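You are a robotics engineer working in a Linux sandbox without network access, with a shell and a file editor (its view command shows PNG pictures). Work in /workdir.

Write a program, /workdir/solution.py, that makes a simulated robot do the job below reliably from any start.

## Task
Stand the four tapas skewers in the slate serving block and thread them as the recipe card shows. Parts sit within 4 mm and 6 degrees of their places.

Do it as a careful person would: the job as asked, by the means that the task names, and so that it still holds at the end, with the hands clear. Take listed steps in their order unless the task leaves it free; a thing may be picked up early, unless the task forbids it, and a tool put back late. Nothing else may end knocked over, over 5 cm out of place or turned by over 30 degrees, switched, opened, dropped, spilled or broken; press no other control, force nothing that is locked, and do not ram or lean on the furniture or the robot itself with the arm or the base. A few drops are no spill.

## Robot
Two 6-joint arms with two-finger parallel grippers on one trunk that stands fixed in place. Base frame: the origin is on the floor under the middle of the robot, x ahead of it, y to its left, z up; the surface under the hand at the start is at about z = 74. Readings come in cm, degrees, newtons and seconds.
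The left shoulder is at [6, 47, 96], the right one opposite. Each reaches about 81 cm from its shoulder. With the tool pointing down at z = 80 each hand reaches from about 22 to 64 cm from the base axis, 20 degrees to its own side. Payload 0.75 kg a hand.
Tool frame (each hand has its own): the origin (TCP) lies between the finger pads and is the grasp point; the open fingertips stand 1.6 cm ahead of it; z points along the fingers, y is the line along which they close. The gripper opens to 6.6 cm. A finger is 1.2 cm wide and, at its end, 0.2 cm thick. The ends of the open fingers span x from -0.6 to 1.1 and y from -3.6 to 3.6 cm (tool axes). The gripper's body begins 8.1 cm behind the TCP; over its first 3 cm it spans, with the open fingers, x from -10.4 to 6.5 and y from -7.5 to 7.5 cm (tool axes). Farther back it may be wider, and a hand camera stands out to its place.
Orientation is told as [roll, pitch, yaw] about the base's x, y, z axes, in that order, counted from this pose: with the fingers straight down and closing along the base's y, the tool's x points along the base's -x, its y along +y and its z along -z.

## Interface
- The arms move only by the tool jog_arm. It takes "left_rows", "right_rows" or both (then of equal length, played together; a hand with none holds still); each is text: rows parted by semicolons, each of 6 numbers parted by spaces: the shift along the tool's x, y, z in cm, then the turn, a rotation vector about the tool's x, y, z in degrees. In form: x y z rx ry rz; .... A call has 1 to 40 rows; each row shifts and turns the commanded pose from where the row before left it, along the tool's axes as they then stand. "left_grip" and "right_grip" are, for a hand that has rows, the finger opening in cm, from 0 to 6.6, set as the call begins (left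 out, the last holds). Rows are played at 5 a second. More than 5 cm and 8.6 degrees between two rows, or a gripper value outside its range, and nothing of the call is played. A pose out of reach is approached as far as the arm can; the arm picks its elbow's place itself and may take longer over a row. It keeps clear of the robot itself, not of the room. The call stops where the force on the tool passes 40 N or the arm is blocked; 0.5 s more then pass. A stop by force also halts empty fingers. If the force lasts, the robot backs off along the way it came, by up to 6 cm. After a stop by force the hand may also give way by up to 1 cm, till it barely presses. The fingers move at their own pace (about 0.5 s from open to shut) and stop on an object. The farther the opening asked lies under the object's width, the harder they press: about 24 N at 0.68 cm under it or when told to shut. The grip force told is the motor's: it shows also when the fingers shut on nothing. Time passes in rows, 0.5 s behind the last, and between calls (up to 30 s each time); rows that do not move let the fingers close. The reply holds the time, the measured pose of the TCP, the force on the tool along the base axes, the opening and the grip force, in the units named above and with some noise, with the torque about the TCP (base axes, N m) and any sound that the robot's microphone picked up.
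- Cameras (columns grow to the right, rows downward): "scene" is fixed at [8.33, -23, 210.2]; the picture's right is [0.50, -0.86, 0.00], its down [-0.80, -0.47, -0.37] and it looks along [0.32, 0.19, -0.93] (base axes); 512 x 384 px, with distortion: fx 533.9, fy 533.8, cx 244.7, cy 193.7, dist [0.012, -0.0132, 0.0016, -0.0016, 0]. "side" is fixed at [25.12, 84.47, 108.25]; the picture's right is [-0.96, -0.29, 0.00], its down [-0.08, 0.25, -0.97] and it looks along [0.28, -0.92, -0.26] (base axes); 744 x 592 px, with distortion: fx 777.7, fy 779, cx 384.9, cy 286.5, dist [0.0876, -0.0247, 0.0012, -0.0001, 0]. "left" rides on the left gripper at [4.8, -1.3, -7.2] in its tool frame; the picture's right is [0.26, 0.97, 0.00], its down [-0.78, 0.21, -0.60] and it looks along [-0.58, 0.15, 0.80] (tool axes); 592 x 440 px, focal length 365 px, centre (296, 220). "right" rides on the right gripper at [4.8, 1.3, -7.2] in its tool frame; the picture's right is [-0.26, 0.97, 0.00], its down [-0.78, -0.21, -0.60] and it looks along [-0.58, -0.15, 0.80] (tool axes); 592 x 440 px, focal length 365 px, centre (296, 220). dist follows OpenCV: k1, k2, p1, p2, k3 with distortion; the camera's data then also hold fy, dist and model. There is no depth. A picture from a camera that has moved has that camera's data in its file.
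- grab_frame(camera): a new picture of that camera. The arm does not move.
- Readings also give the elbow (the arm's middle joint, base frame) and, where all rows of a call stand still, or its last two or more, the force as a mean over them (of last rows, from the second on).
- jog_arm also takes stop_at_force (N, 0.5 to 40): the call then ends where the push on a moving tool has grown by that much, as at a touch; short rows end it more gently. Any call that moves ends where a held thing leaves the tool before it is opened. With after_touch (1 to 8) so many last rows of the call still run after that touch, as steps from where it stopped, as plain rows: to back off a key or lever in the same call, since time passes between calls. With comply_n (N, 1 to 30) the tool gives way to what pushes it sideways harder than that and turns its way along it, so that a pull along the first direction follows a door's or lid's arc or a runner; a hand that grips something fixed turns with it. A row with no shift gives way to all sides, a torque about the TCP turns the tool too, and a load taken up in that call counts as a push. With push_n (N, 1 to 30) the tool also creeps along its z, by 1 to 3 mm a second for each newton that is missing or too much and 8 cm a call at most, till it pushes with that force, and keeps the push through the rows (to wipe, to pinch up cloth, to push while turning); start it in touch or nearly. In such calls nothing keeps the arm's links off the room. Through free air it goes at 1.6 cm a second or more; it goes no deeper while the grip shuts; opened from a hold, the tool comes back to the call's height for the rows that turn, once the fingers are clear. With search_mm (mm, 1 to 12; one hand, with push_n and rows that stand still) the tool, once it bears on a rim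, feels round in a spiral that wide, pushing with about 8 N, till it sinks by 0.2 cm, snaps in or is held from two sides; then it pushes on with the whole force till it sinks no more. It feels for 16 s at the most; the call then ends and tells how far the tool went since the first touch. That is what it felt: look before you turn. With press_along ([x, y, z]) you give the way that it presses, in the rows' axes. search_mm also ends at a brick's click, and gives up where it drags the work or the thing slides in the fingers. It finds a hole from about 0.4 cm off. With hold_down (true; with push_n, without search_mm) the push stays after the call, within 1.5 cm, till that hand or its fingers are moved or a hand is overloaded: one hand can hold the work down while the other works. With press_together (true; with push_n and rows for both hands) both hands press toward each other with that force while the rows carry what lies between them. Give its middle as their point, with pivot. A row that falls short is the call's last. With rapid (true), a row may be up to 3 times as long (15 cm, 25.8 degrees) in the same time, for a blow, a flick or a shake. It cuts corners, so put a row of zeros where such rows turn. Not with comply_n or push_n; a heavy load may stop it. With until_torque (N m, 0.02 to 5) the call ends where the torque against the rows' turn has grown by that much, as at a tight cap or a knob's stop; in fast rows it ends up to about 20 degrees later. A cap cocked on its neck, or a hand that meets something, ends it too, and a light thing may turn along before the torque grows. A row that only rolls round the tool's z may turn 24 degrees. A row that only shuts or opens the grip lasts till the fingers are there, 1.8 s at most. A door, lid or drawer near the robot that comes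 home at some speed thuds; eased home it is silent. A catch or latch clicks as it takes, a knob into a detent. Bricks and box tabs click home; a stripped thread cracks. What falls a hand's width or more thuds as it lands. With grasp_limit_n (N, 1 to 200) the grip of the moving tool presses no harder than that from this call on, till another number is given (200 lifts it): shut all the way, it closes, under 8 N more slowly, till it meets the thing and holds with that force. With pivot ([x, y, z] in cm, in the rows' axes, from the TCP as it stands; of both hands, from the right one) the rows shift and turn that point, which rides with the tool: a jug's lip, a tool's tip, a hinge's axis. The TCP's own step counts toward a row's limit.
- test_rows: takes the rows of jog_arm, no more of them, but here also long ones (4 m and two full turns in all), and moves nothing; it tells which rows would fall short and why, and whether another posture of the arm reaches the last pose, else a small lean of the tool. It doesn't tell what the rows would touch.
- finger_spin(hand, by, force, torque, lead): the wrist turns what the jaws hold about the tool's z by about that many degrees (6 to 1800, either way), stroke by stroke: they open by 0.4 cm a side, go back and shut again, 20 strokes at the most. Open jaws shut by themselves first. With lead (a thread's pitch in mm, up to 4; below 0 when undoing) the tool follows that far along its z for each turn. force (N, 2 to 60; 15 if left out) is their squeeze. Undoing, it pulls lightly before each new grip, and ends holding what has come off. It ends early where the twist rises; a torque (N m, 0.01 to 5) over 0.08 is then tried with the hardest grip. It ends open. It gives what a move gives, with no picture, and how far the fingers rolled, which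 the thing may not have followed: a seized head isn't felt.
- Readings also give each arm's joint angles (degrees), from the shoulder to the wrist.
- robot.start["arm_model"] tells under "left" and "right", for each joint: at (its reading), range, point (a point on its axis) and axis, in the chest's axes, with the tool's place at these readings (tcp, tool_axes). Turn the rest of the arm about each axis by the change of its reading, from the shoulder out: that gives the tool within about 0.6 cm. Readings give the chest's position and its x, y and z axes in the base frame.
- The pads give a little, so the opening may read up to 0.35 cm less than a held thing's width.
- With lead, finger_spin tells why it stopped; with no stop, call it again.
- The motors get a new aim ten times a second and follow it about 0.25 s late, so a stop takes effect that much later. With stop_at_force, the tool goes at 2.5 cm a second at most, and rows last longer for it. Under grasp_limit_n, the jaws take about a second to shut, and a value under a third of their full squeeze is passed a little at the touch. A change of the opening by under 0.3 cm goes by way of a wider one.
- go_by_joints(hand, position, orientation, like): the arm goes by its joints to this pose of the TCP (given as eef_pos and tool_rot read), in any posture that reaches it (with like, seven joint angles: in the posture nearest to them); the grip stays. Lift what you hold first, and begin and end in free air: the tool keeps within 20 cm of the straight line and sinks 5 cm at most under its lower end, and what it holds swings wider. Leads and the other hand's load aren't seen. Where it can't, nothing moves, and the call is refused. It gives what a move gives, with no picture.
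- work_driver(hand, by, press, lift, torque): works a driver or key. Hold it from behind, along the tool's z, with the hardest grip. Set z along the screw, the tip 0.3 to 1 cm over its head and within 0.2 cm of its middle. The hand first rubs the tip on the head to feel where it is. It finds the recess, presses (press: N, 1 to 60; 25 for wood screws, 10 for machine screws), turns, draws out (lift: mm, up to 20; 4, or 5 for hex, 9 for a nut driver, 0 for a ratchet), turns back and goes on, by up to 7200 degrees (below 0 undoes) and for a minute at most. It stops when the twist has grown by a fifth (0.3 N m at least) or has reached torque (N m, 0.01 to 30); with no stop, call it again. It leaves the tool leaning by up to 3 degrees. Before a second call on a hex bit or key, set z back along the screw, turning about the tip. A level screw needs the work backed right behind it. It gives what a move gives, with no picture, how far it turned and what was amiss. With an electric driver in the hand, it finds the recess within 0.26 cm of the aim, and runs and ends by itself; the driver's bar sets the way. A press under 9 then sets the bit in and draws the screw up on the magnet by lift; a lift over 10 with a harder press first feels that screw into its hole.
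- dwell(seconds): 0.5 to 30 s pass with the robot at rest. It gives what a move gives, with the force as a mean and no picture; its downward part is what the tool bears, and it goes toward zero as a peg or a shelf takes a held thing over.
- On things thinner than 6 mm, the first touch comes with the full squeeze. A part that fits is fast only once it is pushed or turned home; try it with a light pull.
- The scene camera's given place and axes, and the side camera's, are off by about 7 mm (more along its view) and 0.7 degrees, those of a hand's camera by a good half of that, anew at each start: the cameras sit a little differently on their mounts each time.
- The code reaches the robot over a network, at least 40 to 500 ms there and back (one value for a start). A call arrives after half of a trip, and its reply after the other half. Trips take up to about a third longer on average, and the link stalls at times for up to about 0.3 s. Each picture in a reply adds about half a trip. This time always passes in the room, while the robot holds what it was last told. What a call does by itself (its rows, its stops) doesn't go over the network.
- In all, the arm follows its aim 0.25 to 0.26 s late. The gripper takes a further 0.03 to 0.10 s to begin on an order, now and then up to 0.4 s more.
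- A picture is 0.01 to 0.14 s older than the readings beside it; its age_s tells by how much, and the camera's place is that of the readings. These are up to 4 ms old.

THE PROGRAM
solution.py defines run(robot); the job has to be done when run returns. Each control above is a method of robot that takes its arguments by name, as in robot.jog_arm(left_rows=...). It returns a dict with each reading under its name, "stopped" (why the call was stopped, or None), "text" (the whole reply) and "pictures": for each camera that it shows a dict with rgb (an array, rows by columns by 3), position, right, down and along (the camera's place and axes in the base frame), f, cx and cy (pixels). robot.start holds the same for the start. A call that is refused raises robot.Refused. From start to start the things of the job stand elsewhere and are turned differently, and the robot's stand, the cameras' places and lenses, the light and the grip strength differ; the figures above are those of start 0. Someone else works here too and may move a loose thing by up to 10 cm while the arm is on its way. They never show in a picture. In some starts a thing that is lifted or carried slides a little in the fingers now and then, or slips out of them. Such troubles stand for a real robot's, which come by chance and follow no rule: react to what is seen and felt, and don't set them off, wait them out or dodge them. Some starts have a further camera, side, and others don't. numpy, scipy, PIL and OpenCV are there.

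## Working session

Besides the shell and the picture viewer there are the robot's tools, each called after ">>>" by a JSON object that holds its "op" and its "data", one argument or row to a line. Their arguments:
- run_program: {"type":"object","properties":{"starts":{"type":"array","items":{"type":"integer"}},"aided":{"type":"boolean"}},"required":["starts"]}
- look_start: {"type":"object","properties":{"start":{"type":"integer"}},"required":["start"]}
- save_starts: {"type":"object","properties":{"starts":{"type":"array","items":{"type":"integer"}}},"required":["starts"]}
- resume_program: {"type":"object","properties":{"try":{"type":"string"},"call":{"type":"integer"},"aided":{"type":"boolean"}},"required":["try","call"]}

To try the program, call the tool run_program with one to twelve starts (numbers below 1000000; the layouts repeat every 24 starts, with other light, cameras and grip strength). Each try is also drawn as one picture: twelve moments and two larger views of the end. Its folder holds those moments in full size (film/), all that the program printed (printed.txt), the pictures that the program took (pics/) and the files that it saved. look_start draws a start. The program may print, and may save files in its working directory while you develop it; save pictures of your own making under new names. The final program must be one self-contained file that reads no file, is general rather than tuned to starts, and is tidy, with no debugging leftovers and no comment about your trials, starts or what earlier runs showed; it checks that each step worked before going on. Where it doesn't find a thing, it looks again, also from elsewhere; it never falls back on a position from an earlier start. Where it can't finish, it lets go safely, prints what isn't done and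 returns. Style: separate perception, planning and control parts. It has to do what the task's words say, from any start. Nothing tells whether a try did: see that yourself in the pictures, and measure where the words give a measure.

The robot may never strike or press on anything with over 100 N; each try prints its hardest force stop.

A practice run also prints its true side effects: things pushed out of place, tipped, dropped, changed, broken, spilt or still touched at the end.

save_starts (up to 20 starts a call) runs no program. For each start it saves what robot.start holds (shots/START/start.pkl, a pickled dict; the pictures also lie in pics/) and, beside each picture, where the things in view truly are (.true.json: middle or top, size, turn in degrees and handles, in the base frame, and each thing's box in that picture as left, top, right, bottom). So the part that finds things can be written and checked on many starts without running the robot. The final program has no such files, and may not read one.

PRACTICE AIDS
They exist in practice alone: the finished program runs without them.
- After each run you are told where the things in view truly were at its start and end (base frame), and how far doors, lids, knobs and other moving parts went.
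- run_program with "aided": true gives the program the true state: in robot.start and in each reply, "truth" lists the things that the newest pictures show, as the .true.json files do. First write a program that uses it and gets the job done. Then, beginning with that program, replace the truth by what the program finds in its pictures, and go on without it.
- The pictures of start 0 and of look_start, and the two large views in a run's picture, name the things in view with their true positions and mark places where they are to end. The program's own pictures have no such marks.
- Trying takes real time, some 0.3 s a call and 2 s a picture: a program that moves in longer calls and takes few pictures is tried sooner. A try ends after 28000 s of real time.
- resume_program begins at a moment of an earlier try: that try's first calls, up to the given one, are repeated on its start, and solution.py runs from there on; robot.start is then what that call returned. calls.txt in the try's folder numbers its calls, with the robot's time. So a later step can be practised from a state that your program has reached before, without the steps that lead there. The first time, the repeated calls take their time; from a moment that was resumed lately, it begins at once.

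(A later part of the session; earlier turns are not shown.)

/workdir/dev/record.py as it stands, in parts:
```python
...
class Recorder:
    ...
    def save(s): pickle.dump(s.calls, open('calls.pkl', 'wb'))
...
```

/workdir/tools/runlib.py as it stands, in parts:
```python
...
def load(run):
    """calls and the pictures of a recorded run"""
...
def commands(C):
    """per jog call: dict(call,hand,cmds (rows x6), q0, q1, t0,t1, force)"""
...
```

```bash
cd /workdir; cat src/47_plan.py; cat dev/record.py dev/trace.py dev/hooks.py tools/runlib.py tools/build.py tools/check.py
```

```text
# =============================================================================
# Planning: which move comes next
# =============================================================================

DETOUR, HOPELESS = 6.0, 80.0
# How far above a hole or a skewer's tip the last, careful part of the way begins.
ENTRY = 1.5
CROOKED = {"skewer": np.radians(2.2), "manchego": np.radians(3.5)}


def hole_berth(table, hole, but=None):
    """The berth for what belongs in a hole next."""
    stack, wanted = table.stacks[hole], table.next_on(hole)
    room = Room(table.things(but=[but] + stack[1:]))
    if not stack:
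        return Berth(wanted.pose, ANY_TURN, ENTRY - PEG_END - COLLAR_TOP, 0.0, room, hole)
    to_tip = TABLE + COLLAR_IN_BLOCK + SKEWER_TIP - place(wanted.pose)[2]
    return Berth(wanted.pose, QUARTER_TURNS if wanted.name == "manchego" else ANY_TURN,
                 to_tip + wanted.shape.half[2] + ENTRY, to_tip - 0.8, room, hole)


def free_spots(table, thing):
    """Spots on the table or on a board that have room around them, and how much."""
    spots = GRID[::4, ::4].reshape(-1, 3)
    spots = spots[(spots[:, 0] > 25.0) & (spots[:, 0] < 62.0) & (np.abs(spots[:, 1]) < 46.0)]
    spots = spots + np.multiply.outer(support(spots, table.slabs), UP)
    others = table.things(but=[thing])
    spots = spots[~covered(spots, others, ("block", "rack", "card"), 4.0)
                  & (covered(spots, others, ("board",), 2.5) == covered(spots, others, ("board",), -2.0))]
    skin = np.concatenate([carry(other.pose, other.shape.skin) for other in others if other.name != "board"])
    space = KDTree(skin[:, :2]).query(spots[:, :2])[0]
    return spots[space > 3.5], space[space > 3.5]


def resting_berths(table, thing, spot):
    """Berths at a spot: upright if the thing can stand, and lying in various directions if it cannot or lies."""
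    room, half = Room(table.things(but=[thing])), thing.shape.parts[0].corners.max(0)
    berths = [] if thing.name == "skewer" else [Berth(frame(spot + half[2] * UP), ANY_TURN, 3.0, 0.0, room, None)]
    if thing.name == "skewer" or tilt_of(thing.pose) > np.radians(65):
        for heading in np.radians(np.arange(0.0, 360.0, 45.0)):
            pose = frame(spot + half[0] * UP, about(2, heading) @ about(1, np.pi / 2))
            beads = carry(pose, thing.shape.beads[:, :3])
            if room.tree.query(beads)[0].min() > 2.5 and np.all(support(beads, table.slabs) == spot[2]):
                berths.append(Berth(pose, QUARTER_TURNS if thing.name == "manchego" else ANY_TURN, 3.0, 0.0, room, None))
    return berths


def laying_down(calibration, table, load, tool):
    """A tool pose near another that has a load just above a free spot, however it sits in the hand; or None."""
    spots, space = free_spots(table, load)
    spots = spots[np.argsort(np.linalg.norm(spots - place(tool), axis=1) - 3.0 * np.minimum(space, 9.0))[:60:4]]
    headings, leans = np.meshgrid(ANY_TURN[::2], np.radians(np.arange(-50.0, 51.0, 10.0)))
    tools = frame(rotation=leaning(headings.ravel(), leans.ravel(), 0.0))
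    lowest = carry(tools, np.concatenate([carry(load.pose, load.shape.corners), FINGER]))[..., 2].min(1)
    heights = np.tile((tools @ load.pose)[:, 2, 3] - lowest, len(spots))
    tools = shifted(tools, spots[:, None] + np.multiply.outer(0.5 - lowest, UP)).reshape(-1, 4, 4)
    cost = heights + strain(calibration, tools) + strain(calibration, shifted(tools, 3.0 * UP))
    best = np.argsort(cost)[:min(300, np.isfinite(cost).sum())]
    if len(best):
        best = best[Room(table.things()).clearance(calibration.hand, tools[best], 4.0) > 1.0]
    return tools[best[0]] if len(best) else None


def righting(part, block):
    """The motion that sets a skewer upright in its hole, or a cube square with the block."""
    if part.name == "skewer":
        pivot, rotation = along_axis(part, PEG_MIDDLE), turn_between(part.pose[:3, 2], UP)
    else:
        pivot, rotation = place(part.pose), about(2, off_square(heading_of(block.pose[:3, 0]) - own_heading(part)))
    return frame(pivot, rotation) @ frame(-pivot)


def is_crooked(part, block):
    return part.name in CROOKED and np.linalg.norm(turn_vector(axes(righting(part, block)))) > CROOKED[part.name]


def handle_of(part):
    """What to take hold of to set a part right: a skewer's bare point, or else the part itself."""
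    return Thing("point", part.pose @ frame((SKEWER_TIP - POINT_LENGTH) * UP)) if part.name == "skewer" else copy.copy(part)


def layer_of(thing):
    return next(number for number, names in enumerate(RECIPE) if thing.name in names)


def onward_cost(calibrations, table, thing, pose, holes):
    """What it will cost to take a thing, put down so, to one of some holes when its turn has come."""
    later, staged = table.foreseen(layer_of(thing), but=thing), Thing(thing.name, pose)
    options = pick_options(calibrations, later.things() + [staged], staged)
    moves = [direct_move(calibrations, staged, options, hole_berth(later, hole)) for hole in holes]
    return np.mean([move.cost if move else HOPELESS for move in moves]) if moves else 0.0


def holes_for(table, thing):
    layer = layer_of(thing)
    return [hole for hole, stack in enumerate(table.stacks) if len(stack) <= layer and RECIPE[layer][hole] == thing.name]


def staging_move(calibrations, table, thing, options, holes):
    """The best move of a thing to a free spot from which it gets to some holes; None if there is none."""
    spots, space = free_spots(table, thing)
    stretch = {hand: np.linalg.norm((spots - SHOULDER[hand])[:, :2], axis=1) for hand in HANDS}
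    pairs = itertools.product([hand for hand in options if options[hand]], HANDS) if len(spots) else ()
    awkward = {(giver, taker): sum(excess(np.abs(stretch[hand] - 45.0) - 7.0, 7.0) for hand in {giver, taker})
               + excess(9.0 - space, 3.0) + 2.0 * covered(spots, table.slabs, ("block",), 12.0) for giver, taker in pairs}
    best = None
    for _ in range(5):
        for (giver, _), drawback in awkward.items():
            spot = spots[drawback.argmin()]
            drawback[np.linalg.norm(spots - spot, axis=1) < 7.0] += 100.0
            for berth in resting_berths(table, thing, spot):
                move = direct_move(calibrations, thing, {giver: options[giver]}, berth)
                if move and (best is None or move.cost + DETOUR < best.cost):
                    onward = onward_cost(calibrations, table, thing, move.way.pose, holes)
                    best = cheapest([best, move._replace(cost=move.cost + DETOUR + onward)])
        if best and best.cost < HOPELESS / 3:
            break
    return best


def rescuing_move(calibrations, table):
    """A move that puts aside a piece which the skewers would fence in."""
    for piece in table.loose:
        if piece.name in PIECES and near(piece, place(table.block.pose), 30.0):
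            fenced = table.foreseen(layer_of(piece) + 1, but=piece).things() + [piece]
            later = cheapest(sum(pick_options(calibrations, fenced, piece).values(), []))
            if later is None or later.cost > 8.0:
                options = pick_options(calibrations, table.things(), piece)
                now = cheapest(sum(options.values(), []))
                if now and (later is None or now.cost < later.cost - 4.0):
                    return staging_move(calibrations, table, piece, options, holes_for(table, piece))
    return None


def clearing_move(calibrations, table, thing):
    """A move that puts aside a piece which lies in the way of a thing."""
    for other in table.loose:
        if other.name in PIECES and other is not thing and near(other, place(thing.pose), 6.0):
            if any(pick_options(calibrations, table.things(but=[other]), thing).values()):
                return staging_move(calibrations, table, other, pick_options(calibrations, table.things(), other),
                                    holes_for(table, other))
    return None


def shared_cost(moves, things, holes):
    """The least that it costs to share out things among holes."""
    return min(sum(min(moves[pair].cost, 20.0) if moves.get(pair) else 20.0 for pair in zip(order, holes))
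               for order in itertools.permutations(things + [None] * (len(holes) - len(things)), len(holes)))


def next_move(calibrations, table, holding=None):
    """The move to make next, or None; holding gives the pick that a hand has already made, by hand.

    The hole that is farthest from the hand that serves it comes first, since full holes bar the way.
    """
    wanted = {hole: table.next_on(hole).name for hole in table.open_holes()}
    rescue = rescuing_move(calibrations, table) if "skewer" in wanted.values() and not holding else None
    if rescue:
        return rescue
    options = {table.held: holding} if holding else {thing: pick_options(calibrations, table.things(), thing)
                                                     for thing in table.loose if thing.name in wanted.values()}
    moves = {(thing, hole): direct_move(calibrations, thing, options[thing], hole_berth(table, hole, thing))
             for thing in options for hole in wanted if wanted[hole] == thing.name}
    direct = {hole: min((move for (_, to), move in moves.items() if move and to == hole), default=None,
                        key=lambda move: move.cost + shared_cost(moves, [other for other in options if other is not move.thing],
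                                                                 [other for other in wanted if other != hole]))
              for hole in wanted}

    def remoteness(hole):
        hands = [direct[hole].hand] if direct[hole] else HANDS
        return min(np.linalg.norm(place(table.next_on(hole).pose) - SHOULDER[hand]) for hand in hands)

    holes = sorted(wanted, key=remoteness, reverse=True)
    for hole in holes:
        move = cheapest(moves.get((thing, hole)) for thing in options if thing.put_aside)
        if move and move.cost < 3 * DETOUR:
            return move
    for hole in holes:
        move = direct[hole]
        if move is None or move.cost > 2 * DETOUR:
            move = cheapest([move] + [staging_move(calibrations, table, thing, options[thing], [hole])
                                      for thing in options if thing.name == wanted[hole]])
        if move and move.cost < HOPELESS:
            return move
    if holding:
        return staging_move(calibrations, table, table.held, holding, holes_for(table, table.held))
    return cheapest(clearing_move(calibrations, table, thing) for thing in options)


# ---- development only
import pickle, time
class Recorder:
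    def __init__(s, robot):
        s.robot = robot; s.Refused = robot.Refused; s.start = robot.start; s.calls = []; s.notes = []; s.truth = robot.start.get('truth')
        s.calls.append(('start', {}, s.clean(robot.start)))
    def clean(s, r):
        d = {k: v for k, v in r.items() if k != 'pictures'}
        d['pictures'] = {c: {a: b for a, b in p.items() if a != 'rgb'} for c, p in r.get('pictures', {}).items()}
        return d
    def __getattr__(s, name):
        def call(**kw):
            try: r = getattr(s.robot, name)(**kw)
            except s.Refused as e:
                s.calls.append((name, kw, str(e))); raise
            s.calls.append((name, kw, s.clean(r))); s.last = r
            if r.get('truth'): s.truth = r['truth']
            if len(s.calls) % 50 == 0: s.save()
            return r
        return call
    def note(s, *a):
        with open('notes.txt', 'a') as f: print(len(s.calls) - 1, *a, file=f)
    def save(s): pickle.dump(s.calls, open('calls.pkl', 'wb'))
np.set_printoptions(precision=2, suppress=True, linewidth=220)
SHORT={'slate serving block':'block','tapas skewer':'skewer','chorizo slice':'chorizo','manchego cube':'manchego','green olive':'olive','gherkin chunk':'gherkin','pearl onion':'onion','cherry tomato':'tomato'}
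def truethings(T):
    out=[]
    for t in T:
        if t['name'] not in SHORT: continue
        n=SHORT[t['name']]; c=np.array(t['centre'],float)
        if n=='block': c[2]-=1.7
        if n=='skewer': c[2]-=3.1
        th=Thing(n,frame(c,about(2,np.radians(t['yaw'])))); th.tilt=t['tilt']; out.append(th)
    return out


def _trace():
    g = globals(); R = []
    def note(*a): R[0].note(*a)
    def tru(name, at):
        c = [t for t in R[0].truth or [] if SHORT.get(t['name']) == name]
        if not c: return ''
        t = min(c, key=lambda t: np.linalg.norm(np.array(t['centre']) - at)); return 'TRUE %s y%.0f t%.0f' % (t['centre'], t['yaw'], t['tilt'])
    def wrap(owner, name, before=None, after=None):
        f = g[name] if owner is None else getattr(owner, name)
        def w(*a, **k):
            if before: before(*a, **k)
            r = f(*a, **k)
            if after: after(r, *a, **k)
            return r
        if owner is None: g[name] = w
        else: setattr(owner, name, w)
    def show(t): return '%s %s t%.0f h%.0f' % (t.name, place(t.pose), np.degrees(tilt_of(t.pose)), np.degrees(own_heading(t)))
    def state(W):
        n = len(R[0].calls) - 1
        pickle.dump(dict(errors={h: c.errors for h, c in W.calibrations.items()}, wood={h: c.wood for h, c in W.calibrations.items()},
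             slabs=[(t.name, t.pose) for t in W.table.slabs], loose=[(t.name, t.pose) for t in W.table.loose], stacks=[[(t.name, t.pose) for t in s] for s in W.table.stacks],
             loads={h: a.load and (a.load.name, a.load.pose) for h, a in W.arms.items()}), open('state_%04d.pkl' % n, 'wb'))
    WP = []
    wrap(Workplace, '__init__', after=lambda r, s, *a: WP.append(s))
    wrap(None, 'calibrate', after=lambda r, *a: note('calibrated', r))
    wrap(None, 'next_move', before=lambda *a: state(WP[0]), after=lambda m, *a: note('=== NONE' if m is None else '=== %s %s -> %s cost %.1f lean %.0f drop %.1f open %.1f' % (m.hand, show(m.thing), m.berth.hole if m.berth.hole is not None else place(m.berth.pose), m.cost, np.degrees(tilt_of(m.pick.tool)), m.way.drop, m.pick.opening)))
    wrap(Table, 'update', after=lambda r, s, v: note('update', len(v), 'views; missing', dict(s.missing()), 'stacks', [len(x) for x in s.stacks], 'blk', place(s.block.pose), [show(t) for t in s.loose if is_lying(t)]))
    wrap(Table, 'follow', after=lambda r, s, t, v, b: note(' follow %.2f' % r.merit, show(r.thing), 'd', place(r.thing.pose) - place(t.pose), len(v)))
    wrap(None, 'fit_seated', after=lambda r, t, v, b: note(' seated %.2f' % r.merit, t.name, place(r.thing.pose) - place(t.pose), 't%.1f' % np.degrees(tilt_of(r.thing.pose)), 'yaw %.1f' % np.degrees(off_square(own_heading(r.thing) - heading_of(WP[0].table.block.pose[:3, 0]))) if t.name == 'manchego' else '', len(v), tru(t.name, place(t.pose))))
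    wrap(Handling, 'track', after=lambda r, s, v: note(' track', show(s.thing)))
    wrap(None, 'fit_held', after=lambda r, l, v: note(' held %.2f' % r.merit, place(r.thing.pose), 'moved %.2f %.1f' % (gap(l.pose, r.thing.pose)[0], np.degrees(gap(l.pose, r.thing.pose)[1])), 'axis', r.thing.pose[:3, 2], 'w %.2f' % v.opening))
    wrap(Handling, 'find_hole', after=lambda r, s, v: note(' hole', r - place(s.berth.pose) + UP, len(v)))
    wrap(None, 'fit_standing', after=lambda r, t, v, *a: len(a) > 1 and note(' tip %.2f' % r.edges, along_axis(Thing('skewer', r.pose), SKEWER_TIP) - along_axis(t, SKEWER_TIP), 't%.1f' % np.degrees(tilt_of(r.pose)), len(v), tru('skewer', place(t.pose))))
    CR = []
    wrap(Arm, 'creep', after=lambda r, s, *a, **k: CR.append('%.2f/%.2f' % (np.linalg.norm(r[:2]), r[2])))
    wrap(Handling, 'enter', before=lambda *a: CR.clear(), after=lambda r, s, m: note(' enter', r, *CR, R[0].last.get(s.arm.hand + '_force')))
    wrap(Handling, 'slide_home', after=lambda r, s, m, mid: note(' home', place(s.arm.tool) - place(s.pointing(mid - (s.berth.entry - ENTRY - s.way.drop) * UP)), R[0].last.get(s.arm.hand + '_force')))
    wrap(None, 'set_right', before=lambda w, p: (CR.clear(), state(w), note('=== right', show(p))), after=lambda r, w, p: note(' righted', r, *CR))
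    wrap(None, 'lay_down', before=lambda w, a: note('=== lay down'))
    import os
    START = int(os.getcwd().split('start')[-1]) if 'start' in os.getcwd() else -1
    if 'hooks' in g: g['hooks'](START, wrap, note, WP)
    for E in (Setback, Rethink):
        def init(s, *a, E=E): Exception.__init__(s, *a); note('!!!', E.__name__, *a)
        E.__init__ = init
    inner = g['run']
    def run(robot):
        R.append(Recorder(robot))
        try: inner(R[0])
        except Exception:
            import traceback; note(traceback.format_exc()); print(traceback.format_exc()[-500:])
        R[0].save(); note('END cpu %.0f clock %.0f' % (time.process_time(), R[0].last.get('clock', 0)))
    g['run'] = run
_trace()


SKEWER_DROPS = {4, 9, 12}
def hooks(start, wrap, note, WP):
    if start in SKEWER_DROPS:
        def work(job):
            W = job.workplace; T = job.table
            for k in range(4):
                m = next_move(W.calibrations, T); h = Handling(W, m); h.fetch(); arm = h.arm
                path = route(arm.calibration, m.berth.room, arm.tool, arm.carrying(m.way.pose, m.berth.entry + 2), arm.opening, arm.load)
                arm.way_out = None; arm.travel(path[:max(3, int(len(path) * (0.25, 0.5, 0.7, 0.9)[k]))]); note('DROP at', place(arm.tool))
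                if k == 0: arm.wait(1, **arm.fingers_at(arm.opening + 0.5)); arm.wait(3, **arm.fingers_at(0.0)); note('width', arm.opening); W.look(arm)
                arm.release(2.0); T.held = None; W.withdraw(arm)
            note('SURVEY'); W.survey_all(); note('SURVEY'); W.survey_all(); next_move(W.calibrations, T)
        Job.work = work
from lib import *
def load(run):
    """calls and the pictures of a recorded run"""
    C=pickle.load(open(run+'/calls.pkl','rb'))
    files=[f for f in sorted(glob.glob(run+'/pics/*.png'),key=lambda f:int(f.split('/')[-1].split('_')[0])) if '/000_' not in f]
    P=[]; last=C[0][2]
    for k,(n,kw,r) in enumerate(C):
        if k==0 or isinstance(r,str): continue
        if 'left_eef_pos' in r: last=r
        if n=='grab_frame':
            c=kw['camera']; P.append(dict(call=k,cam=c,meta=r['pictures'][c],file=files[len(P)] if len(P)<len(files) else None,r=last,truth=r.get('truth')))
            assert P[-1]['file'] is None or c in P[-1]['file'],(P[-1]['file'],c)
    return C,P
def joints_of(h,r): return backward(h,pose_from_reading(r[h+'_eef_pos'],r[h+'_tool_rot']))
def mkview(cal,p): h=p['cam']; return cal[h].view(picture(p),joints_of(h,p['r']),min(6.6,p['r'][h+'_grip_width']))
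def calibrated(run,verbose=True):
    s=int(run.split('start')[1])
    if os.path.exists(run+'/calls.pkl'):
        C,P=load(run); st=C[0][2]; sel={h:[p for p in P if p['cam']==h][1:9] for h in HANDS}
    else:
        st=start(s); P=oldrun(run); sel={h:[p for p in P if p['cam']==h and p['tag'] in ('cal','')][:12] for h in HANDS}
    cal={h:Calibration(h,inverse(pose_from_reading(st[h+'_eef_pos'],st[h+'_tool_rot']))@camera_pose(st['pictures'][h]),View(start(0)['pictures'][h])) for h in HANDS}
    views={h:[mkview(cal,p) for p in sel[h]] for h in HANDS}
    T=truethings(truth(s%24)); b=[x for x in T if x.name=='block'][0]; true=b.pose.copy(); t=time.time()
    q=calibrate(cal,b,views); off=b.pose@inverse(true)
    if verbose:
        print(run,q,'blk err',twist_of(inverse(true)@b.pose),'%.1f s'%(time.time()-t))
        for h in HANDS: e=cal[h].errors; print('  ',np.degrees(e[:6]),np.degrees(e[6:10]),e[10:13],np.degrees(e[13:16]),e[16:])
    for x in T:
        if x is not b: x.pose=off@x.pose
    return cal,b,T,P,off
def surveyed(run):
    cal,b,T,P,off=calibrated(run,False); V=[]
    for p in P:
        if p['cam'] in HANDS:
            v=mkview(cal,p); o=[h for h in HANDS if h!=p['cam']][0]; v.screens+=arm_bodies(o,joints_of(o,p['r']),6.6); V.append(v)
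    p=P[0]; sc=View(picture(p)); sc.screens=[x for h in HANDS for x in arm_bodies(h,joints_of(h,p['r']),6.6)]; sc.wood=table_tone([sc])
    return cal,b,T,V,sc
RUNS=[f'runs/010_start{s}' for s in (1,2,6,11,13,14,15,16,19,21,22,23)]
class Replay:
    def __init__(s,run):
        s.run=run='/workdir/runs/'+run; s.C,s.P=load(run); st=s.C[0][2]; s.by={p['call']:p for p in s.P}
        s.cal={h:Calibration(h,inverse(pose_from_reading(st[h+'_eef_pos'],st[h+'_tool_rot']))@camera_pose(st['pictures'][h]),View(dict(st['pictures'][h],rgb=np.zeros((440,592,3),np.uint8)))) for h in HANDS}
        s.states=sorted(int(f[-8:-4]) for f in glob.glob(run+'/state_*.pkl')); s.table(0)
    def table(s,call):
        n=max([k for k in s.states if k<=call] or s.states[:1]); d=s.state=pickle.load(open(s.run+'/state_%04d.pkl'%n,'rb'))
        for h in HANDS: s.cal[h].errors=d['errors'][h]; s.cal[h].wood=d['wood'][h]
        t=Table([Thing(*x) for x in d['slabs']]); t.unsure=set(); t.loose=[Thing(*x) for x in d['loose']]; t.stacks=[[Thing(*x) for x in k] for k in d['stacks']]
        return t
    def view(s,call): return mkview(s.cal,s.by[call])
    def pics(s,a,b): return [k for k in s.by if a<=k<=b]
    def show(s,calls,name,cols=3,z=0.7):
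        ims=[]
        for k in calls:
            im=cv2.resize(cv2.imread(s.by[k]['file']),(int(592*z),int(440*z)),interpolation=cv2.INTER_AREA); cv2.putText(im,str(k),(4,16),0,.6,(0,255,255),2); ims.append(im)
        grid(ims,name,cols)
def grid(ims,name,cols=3):
    ims=list(ims)+[np.zeros_like(ims[0])]*(-len(ims)%cols)
    cv2.imwrite('/workdir/view/'+name+'.png',np.vstack([np.hstack(ims[i:i+cols]) for i in range(0,len(ims),cols)]))
def commands(C):
    """per jog call: dict(call,hand,cmds (rows x6), q0, q1, t0,t1, force)"""
    cmd={h:None for h in HANDS}; out=[]; last=C[0][2]
    for k,(n,kw,r) in enumerate(C):
        if k==0 or isinstance(r,str) or 'left_eef_pos' not in r: continue
        if n=='go_by_joints': cmd[kw['hand']]=pose_from_reading(kw['position'],kw['orientation'])
        if n=='jog_arm':
            h='left' if 'left_rows' in kw else 'right'
            if cmd[h] is not None:
                before=backward(h,cmd[h]); P=[]
                for row in kw[h+'_rows'].split(';'):
                    v=np.array(row.split(),float); cmd[h]=cmd[h]@frame(v[:3],turn(np.radians(v[3:]))); P.append(cmd[h])
                out.append(dict(call=k,hand=h,c0=before,cmds=backward(h,np.array(P)),q0=joints_of(h,last),q1=joints_of(h,r),t0=last['clock'],t1=r['clock'],force=r[h+'_force'],stopped=r['stopped'],w=r[h+'_grip_width']))
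                if r['stopped']: cmd[h]=None
        last=r
    return out
def views(R,a,b):
    V=[]
    for k in R.pics(a,b):
        p=R.by[k]
        if p['cam'] not in HANDS: continue
        v=R.view(k); o=[h for h in HANDS if h!=p['cam']][0]; v.screens+=arm_bodies(o,joints_of(o,p['r']),6.6); v.k=k; V.append(v)
    return V
import glob,sys
def source(extra=(),upto='99'):
    fs=[f for f in sorted(glob.glob('/workdir/src/*.py')) if f.split('/')[-1][:2]<=upto]
    return ''.join(open(f).read() for f in fs+list(extra))
if __name__=='__main__':
    open('/workdir/solution.py','w').write(source(sys.argv[1:]))
from runlib import *
H={'skewer':7.5,'chorizo':6.05,'manchego':7.7,'olive':9.9,'gherkin':6.3,'onion':8.15,'tomato':10.3}
for run in sorted(glob.glob('/workdir/runs/%s_*'%sys.argv[1])):
    C=pickle.load(open(run+'/calls.pkl','rb')); T=[c[2]['truth'] for c in C if not isinstance(c[2],str) and c[2].get('truth')]
    last={}
    for tr in T[::-1][:60]:
        for x in tr:
            if not any(k[0]==x['name'] and np.linalg.norm(np.subtract(k[1],x['centre']))<1.5 for k in last) and sum(k[0]==x['name'] for k in last)<(4 if 'skewer' in x['name'] else 1 if 'block' in x['name'] or 'tomato' in x['name'] else 2): last[(x['name'],tuple(x['centre']))]=x
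    L=list(last.values()); b=[x for x in L if 'block' in x['name']][0]; d=np.array([np.cos(np.radians(b['yaw'])),np.sin(np.radians(b['yaw'])),0]); d=-d if d[1]>0 else d
    worst=(0,''); wt=(0,''); wy=0
    for x in L:
        n=SHORT[x['name']]
        if n=='block': continue
        hs=[h for h in range(4) if n in [l[h] for l in RECIPE]]
        e=min(np.linalg.norm(np.array(b['centre'])+d*BLOCK_HOLES[h]+(H[n]-1.7)*UP-x['centre']) for h in hs)
        worst=max(worst,(e,n)); wt=max(wt,(min(x['tilt'],180-x['tilt']),n))
        if n=='manchego': wy=max(wy,abs(np.degrees(off_square(np.radians(x['yaw']-b['yaw'])))))
    F=[np.linalg.norm(c[2][h+'_force']) for c in C if not isinstance(c[2],str) and 'left_force' in c[2] for h in HANDS]
    N=open(run+'/notes.txt').read()
    print(run[14:],len(L),'off %.2f %s'%worst,'tilt %d %s'%wt,'yaw %.0f'%wy,'maxF %.0f'%max(F),'enterF',N.count('enter False'),'setb',N.count('Setback'),'reth',N.count('Rethink'),'righted',N.count('righted True'),N.split('END')[-1].strip())
```

```bash
cd /workdir; grep -n "enter" runs/017_start36/notes.txt | head -30; cat > tools/t_creep.py <<'E'
from runlib import *
run=sys.argv[1]; a,b=int(sys.argv[2]),int(sys.argv[3])
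C=pickle.load(open('/workdir/runs/'+run+'/calls.pkl','rb'))
for c in commands(C):
    if a<=c['call']<=b:
        r=C[c['call']][2]; h=c['hand']
        print(c['call'],len(c['cmds']),'dcmd',np.degrees(c['cmds'][-1]-c['c0']),'dq',np.degrees(c['q1']-c['q0']),'lag',np.degrees(c['q1']-c['cmds'][-1]),'q',r[h+'_joint angles'],'t%.1f'%(c['t1']-c['t0']))
E
./py tools/t_creep.py 017_start36 70 100
```

```text
20:99  enter False 0.22/-0.37 0.15/0.12 0.17/0.14 0.09/-0.08 0.12/0.07 0.52/0.78 [3.6, 3.3, 6.1]
24:119  enter False 0.10/0.03 0.16/0.06 0.34/-0.07 0.31/-0.31 0.26/0.33 0.41/0.79 [1.3, 2.9, 5.6]
28:136  enter False 0.25/0.45 0.05/-0.22 0.30/0.73 [0.8, 1.5, 4.3]
31:150  enter False 0.12/-0.09 0.10/0.11 0.13/-0.12 0.19/-0.09 0.08/0.07 0.38/0.89 [1.4, 2.8, 4.1]
45:191  enter False 0.31/-0.58 0.24/0.29 0.06/0.18 0.22/0.85 [3.1, -1.4, 6.7]
48:205  enter True 0.14/0.00 0.11/0.05 0.10/-0.04 0.19/0.17 0.16/-0.02 0.13/0.27 [0.7, -1.5, -0.4]
69:257  enter False 0.13/-0.13 0.01/0.11 0.40/0.71 [-0.2, -1.7, 4.6]
72:269  enter False 0.16/0.00 0.15/0.30 0.08/-0.09 0.40/0.76 [2.1, -2.3, 5.1]
75:280  enter False 0.23/-0.23 0.04/-0.01 0.38/0.86 [-0.5, -0.4, 4.9]
87:312  enter False 0.06/0.11 0.20/0.24 0.05/-0.08 0.46/0.82 [1.9, -1.0, 5.6]
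91:330  enter False 0.25/0.14 0.10/0.17 0.06/-0.11 0.32/0.79 [-1.3, 0.7, 5.6]
94:341  enter False 0.29/0.34 0.03/0.05 0.38/0.83 [1.8, 0.0, 4.5]
107:382  enter False 0.08/0.04 0.15/0.29 0.08/0.08 0.26/-0.44 0.13/0.10 0.53/0.88 [3.1, -1.1, 4.2]
110:394  enter True 0.12/-0.09 0.11/-0.14 0.05/0.04 0.08/0.20 [3.0, -1.8, -1.1]
123:427  enter False 0.32/0.58 0.12/0.21 0.04/-0.30 0.25/0.51 [1.1, -1.5, -0.6]
126:440  enter True 0.26/-0.36 0.18/0.21 0.08/0.14 0.06/0.11 0.07/-0.03 [3.6, -1.8, 0.5]
139:470  enter True 0.20/-0.10 0.25/0.31 0.07/-0.06 0.05/0.17 [1.8, 2.4, 0.7]
152:499  enter False 0.08/0.07 0.11/-0.11 0.02/0.04 0.53/0.77 [1.7, 1.9, 7.1]
155:513  enter True 0.10/-0.05 0.17/0.11 0.12/-0.18 0.13/-0.01 0.13/0.08 0.31/0.38 [3.1, 3.0, 1.4]
166:541  enter True 0.32/-0.85 0.07/0.04 0.02/0.20 [2.8, 3.0, 0.9]
177:573  enter True 0.15/-0.13 0.11/0.21 0.08/-0.21 0.17/0.38 [3.9, -1.4, 0.1]
188:606  enter True 0.22/0.30 0.10/-0.27 0.13/0.39 0.07/0.24 0.08/0.02 [3.0, -2.6, 0.8]
199:641  enter True 0.12/-0.20 0.13/-0.06 0.13/-0.27 0.11/-0.25 0.07/-0.24 0.07/0.25 [1.5, 2.1, 1.1]
210:674  enter True 0.08/0.15 0.13/0.21 0.13/0.09 0.07/-0.03 0.15/-0.43 [5.8, 4.4, 0.5]
221:707  enter True 0.14/-0.04 0.25/0.33 0.16/0.10 0.06/-0.05 0.21/-0.42 [3.3, -2.0, 0.3]
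232:737  enter True 0.12/0.48 0.06/0.08 0.06/-0.08 [2.8, -3.0, 0.6]
243:768  enter True 0.15/-0.10 0.04/0.01 0.07/0.08 [2.3, 2.5, 0.5]
254:799  enter True 0.10/0.00 0.04/0.09 0.09/0.37 [1.8, -1.6, -0.2]
265:828  enter True 0.10/0.15 0.01/0.01 0.09/0.41 [2.5, -2.0, 0.8]
276:860  enter True 0.11/-0.01 0.11/0.06 0.12/0.05 0.14/0.08 0.03/0.09 0.08/0.21 [2.6, -2.1, 0.1]
70 35 dcmd [  22.95   16.89  -28.25  -55.1    46.86 -147.03] dq [  22.77   16.46  -27.66  -54.25   45.99 -146.05] lag [-0.26 -0.06  1.78  0.55 -0.98  0.39] q [1.6, 45.2, 0.0, 38.4, 12.3, 106.3, -7.1] t8.2
72 32 dcmd [  14.64  -24.65   37.48  -16.38  -50.8  -151.36] dq [  14.71  -22.82   36.06  -16.71  -49.7  -151.77] lag [-0.19  1.77  0.37  0.22  0.11 -0.01] q [-13.1, 22.5, 0.0, 74.3, 28.9, 56.6, 144.7] t7.7
74 28 dcmd [-27.47 -52.2   48.56  28.31  32.69 130.49] dq [-27.09 -53.59  48.44  27.98  32.25 130.49] lag [ 0.19  0.38  0.25 -0.11 -0.33 -0.02] q [14.0, -31.1, 0.0, 122.8, 1.0, 89.0, 14.2] t36.8
75 25 dcmd [  -0.01   67.89  -33.73   63.45  -41.07 -114.06] dq [  -0.09   67.74  -33.34   63.11  -41.15 -113.94] lag [ 0.13  0.05  0.99 -0.32 -0.38  0.24] q [14.7, 36.7, 0.0, 89.6, 62.1, 47.1, -97.2] t6.0
77 10 dcmd [ -1.98  12.32 -25.47 -19.09  18.16   3.14] dq [ -1.92  12.78 -25.38 -18.53  18.02   2.82] lag [ 0.2   0.52  1.08  0.24 -0.52 -0.08] q [12.8, 49.5, 0.0, 64.2, 43.5, 65.1, -94.4] t3.3
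79 7 dcmd [ 2.85  3.87 -3.    1.24 -3.24  0.56] dq [ 2.65  3.92 -3.3   0.68 -2.8   0.73] lag [-0.01  0.56  0.78 -0.32 -0.08  0.09] q [15.5, 53.5, 0.0, 60.7, 44.2, 62.5, -93.6] t2.9
81 6 dcmd [ 1.75  3.15 -1.85  0.54 -2.13  0.25] dq [ 1.75  3.23 -2.12  0.42 -1.79  0.31] lag [-0.    0.64  0.51 -0.44  0.25  0.15] q [17.2, 56.7, 0.0, 58.7, 44.6, 60.5, -93.3] t2.7
83 4 dcmd [ 0.2   0.34 -0.27  0.05 -0.19  0.07] dq [ 0.11  0.3  -0.19  0.06 -0.31  0.06] lag [-0.09  0.6   0.59 -0.43  0.14  0.15] q [17.3, 57.0, 0.0, 58.5, 44.7, 60.3, -93.3] t2.3
84 7 dcmd [0. 0. 0. 0. 0. 0.] dq [ 0.08  0.11 -0.18 -0.02 -0.07 -0.04] lag [-0.02  0.7   0.41 -0.46  0.07  0.11] q [17.4, 57.0, 0.0, 58.4, 44.7, 60.1, -93.3] t2.9
85 7 dcmd [-0.01 -5.09 -0.44 -2.11  3.19  2.94] dq [-0.01 -3.48 -0.06 -1.58  2.77  2.53] lag [-0.01  2.31  0.79  0.07 -0.35 -0.3 ] q [17.4, 53.6, 0.0, 58.2, 43.1, 63.0, -90.7] t2.2
87 21 dcmd [ 18.64   2.17  -4.06 -19.54 -24.55  53.34] dq [ 18.66   0.57  -5.15 -20.31 -23.88  54.48] lag [ 0.01  0.7  -0.3  -0.7   0.32  0.84] q [36.0, 54.1, 0.0, 53.2, 22.9, 39.1, -36.4] t5.6
89 17 dcmd [ 12.25  10.47 -22.24 -25.58   7.1   57.44] dq [ 12.28  10.1  -20.35 -24.86   6.19  56.96] lag [ 0.04  0.33  1.6   0.02 -0.59  0.36] q [48.3, 64.3, 0.0, 32.7, -2.0, 45.4, 20.6] t4.7
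91 10 dcmd [ -4.8   -7.75  16.9    4.83 -14.08 -24.4 ] dq [ -4.64  -5.23  14.83   3.98 -12.82 -23.76] lag [ 0.2   2.85 -0.47 -0.83  0.67  1.  ] q [43.7, 59.0, 0.0, 47.7, 2.0, 32.5, -3.1] t3.3
93 4 dcmd [-0.2   3.35 -5.01  1.06  4.13 -0.79] dq [-0.08  1.19 -3.92  1.17  3.58 -1.26] lag [ 0.32  0.69  0.62 -0.72  0.12  0.54] q [43.6, 60.1, 0.0, 43.9, 3.2, 36.0, -4.5] t2.1
94 3 dcmd [-0.12 -1.    2.29 -0.58 -1.92  0.44] dq [-0.24 -0.06  1.99  0.09 -1.94 -0.09] lag [ 0.19  1.64  0.33 -0.05  0.11  0.01] q [43.4, 60.1, 0.0, 45.7, 3.1, 34.2, -4.4] t1.5
95 3 dcmd [ 0.3  -0.    0.6   0.02 -1.37  0.  ] dq [ 0.    0.03  0.19  0.03 -0.73  0.11] lag [-0.1   1.67 -0.08 -0.04  0.75  0.13] q [43.4, 60.1, 0.0, 46.0, 3.3, 33.4, -4.4] t1.4
96 3 dcmd [ 0.13 -0.03  0.33  0.   -0.56  0.  ] dq [ 0.31 -0.06  0.35 -0.46 -0.91  0.39] lag [ 0.08  1.64 -0.06 -0.51  0.4   0.51] q [43.7, 60.1, 0.0, 46.3, 2.7, 32.4, -3.9] t1.4
97 3 dcmd [-0.21 -0.03  0.14 -0.04  0.45 -0.  ] dq [-0.02 -0.07  0.49 -0.04 -0.22 -0.07] lag [ 0.28  1.6   0.29 -0.5  -0.26  0.45] q [43.6, 60.1, 0.0, 46.7, 2.9, 32.3, -4.2] t1.4
98 3 dcmd [-0.07 -0.01 -0.49 -0.01  0.19  0.  ] dq [-0.17 -0.01 -0.45  0.11  0.87 -0.21] lag [ 0.18  1.59  0.33 -0.38  0.42  0.24] q [43.5, 60.1, 0.0, 46.2, 2.9, 33.3, -4.3] t1.4
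99 5 dcmd [ 0.26  0.36  3.84 -0.03 -5.95  0.  ] dq [ 0.   -0.09  3.1   0.74 -6.29 -0.58] lag [-0.08  1.15 -0.42  0.39  0.08 -0.34] q [43.5, 59.9, 0.0, 49.5, 3.6, 26.8, -4.9] t1.9
100 5 dcmd [-0.09 -2.99 -2.03 -0.5   4.44  0.95] dq [ 0.15 -1.58 -1.06 -1.04  4.61  1.68] lag [ 0.16  2.56  0.56 -0.15  0.24  0.39] q [43.7, 58.3, 0.0, 48.5, 2.4, 31.4, -3.0] t1.9
```

```bash
cd /workdir; cat > tools/t_creep2.py <<'E'
from runlib import *
D=[]
for run in sorted(glob.glob('/workdir/runs/017_*')+glob.glob('/workdir/runs/016_start[23]*')):
    C=pickle.load(open(run+'/calls.pkl','rb')); cs=commands(C)
    for i,c in enumerate(cs):
        if i and len(c['cmds'])==3 and cs[i-1]['call']==c['call']-1 and np.abs(c['cmds'][0]-c['c0']).max()>1e-4:
            s=1 if c['hand']=='left' else -1
            D.append(np.concatenate([np.degrees(c['cmds'][-1]-c['c0']),np.degrees(c['q1']-c['q0']),np.degrees(c['q0']-c['c0']),np.degrees(c['q1']),np.degrees(cs[i-1]['cmds'][-1]-cs[i-1]['c0']),[s,int(run.split('start')[1]),c['call']]]))
D=np.array(D); np.save('/tmp/creeps.npy',D); print(D.shape)
dc,dq,l0,q,pc=[D[:,6*k:6*k+6] for k in range(5)]
sel=np.abs(dc[:,3])<0.1
print(sel.sum(),'dq4 std',dq[sel,3].std())
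for lo,hi in ((10,30),(30,40),(40,55),(55,70),(70,90),(90,130)):
    s=sel&(q[:,4]>lo)&(q[:,4]<=hi); 
    if s.sum()<10: continue
    X=np.c_[dc[s][:,[0,2,4]],dq[s][:,[0,2,4]],l0[s][:,[0,3]],np.ones(s.sum())]; w=np.linalg.lstsq(X,dq[s,3],rcond=None)[0]
    print(lo,hi,s.sum(),'std %.2f -> %.2f'%(dq[s,3].std(),(dq[s,3]-X@w).std()),w)
E
./py tools/t_creep2.py
```

```text
(894, 33)
659 dq4 std 0.23732408903449148
10 30 60 std 0.53 -> 0.46 [ 1.32 -0.06 -0.23 -1.04 -0.34  0.   -0.46 -0.11  0.01]
30 40 128 std 0.29 -> 0.24 [ 0.61  0.12  0.08 -0.98 -0.15 -0.11 -0.22 -0.44 -0.04]
40 55 177 std 0.20 -> 0.17 [ 0.2  -0.01 -0.03 -0.51  0.03  0.05 -0.28 -0.31 -0.01]
55 70 170 std 0.10 -> 0.09 [ 0.21  0.02  0.02 -0.42 -0.03 -0.   -0.05 -0.11  0.02]
70 90 115 std 0.08 -> 0.07 [ 0.14 -0.01 -0.01 -0.45 -0.01  0.01 -0.14 -0.09  0.01]
```

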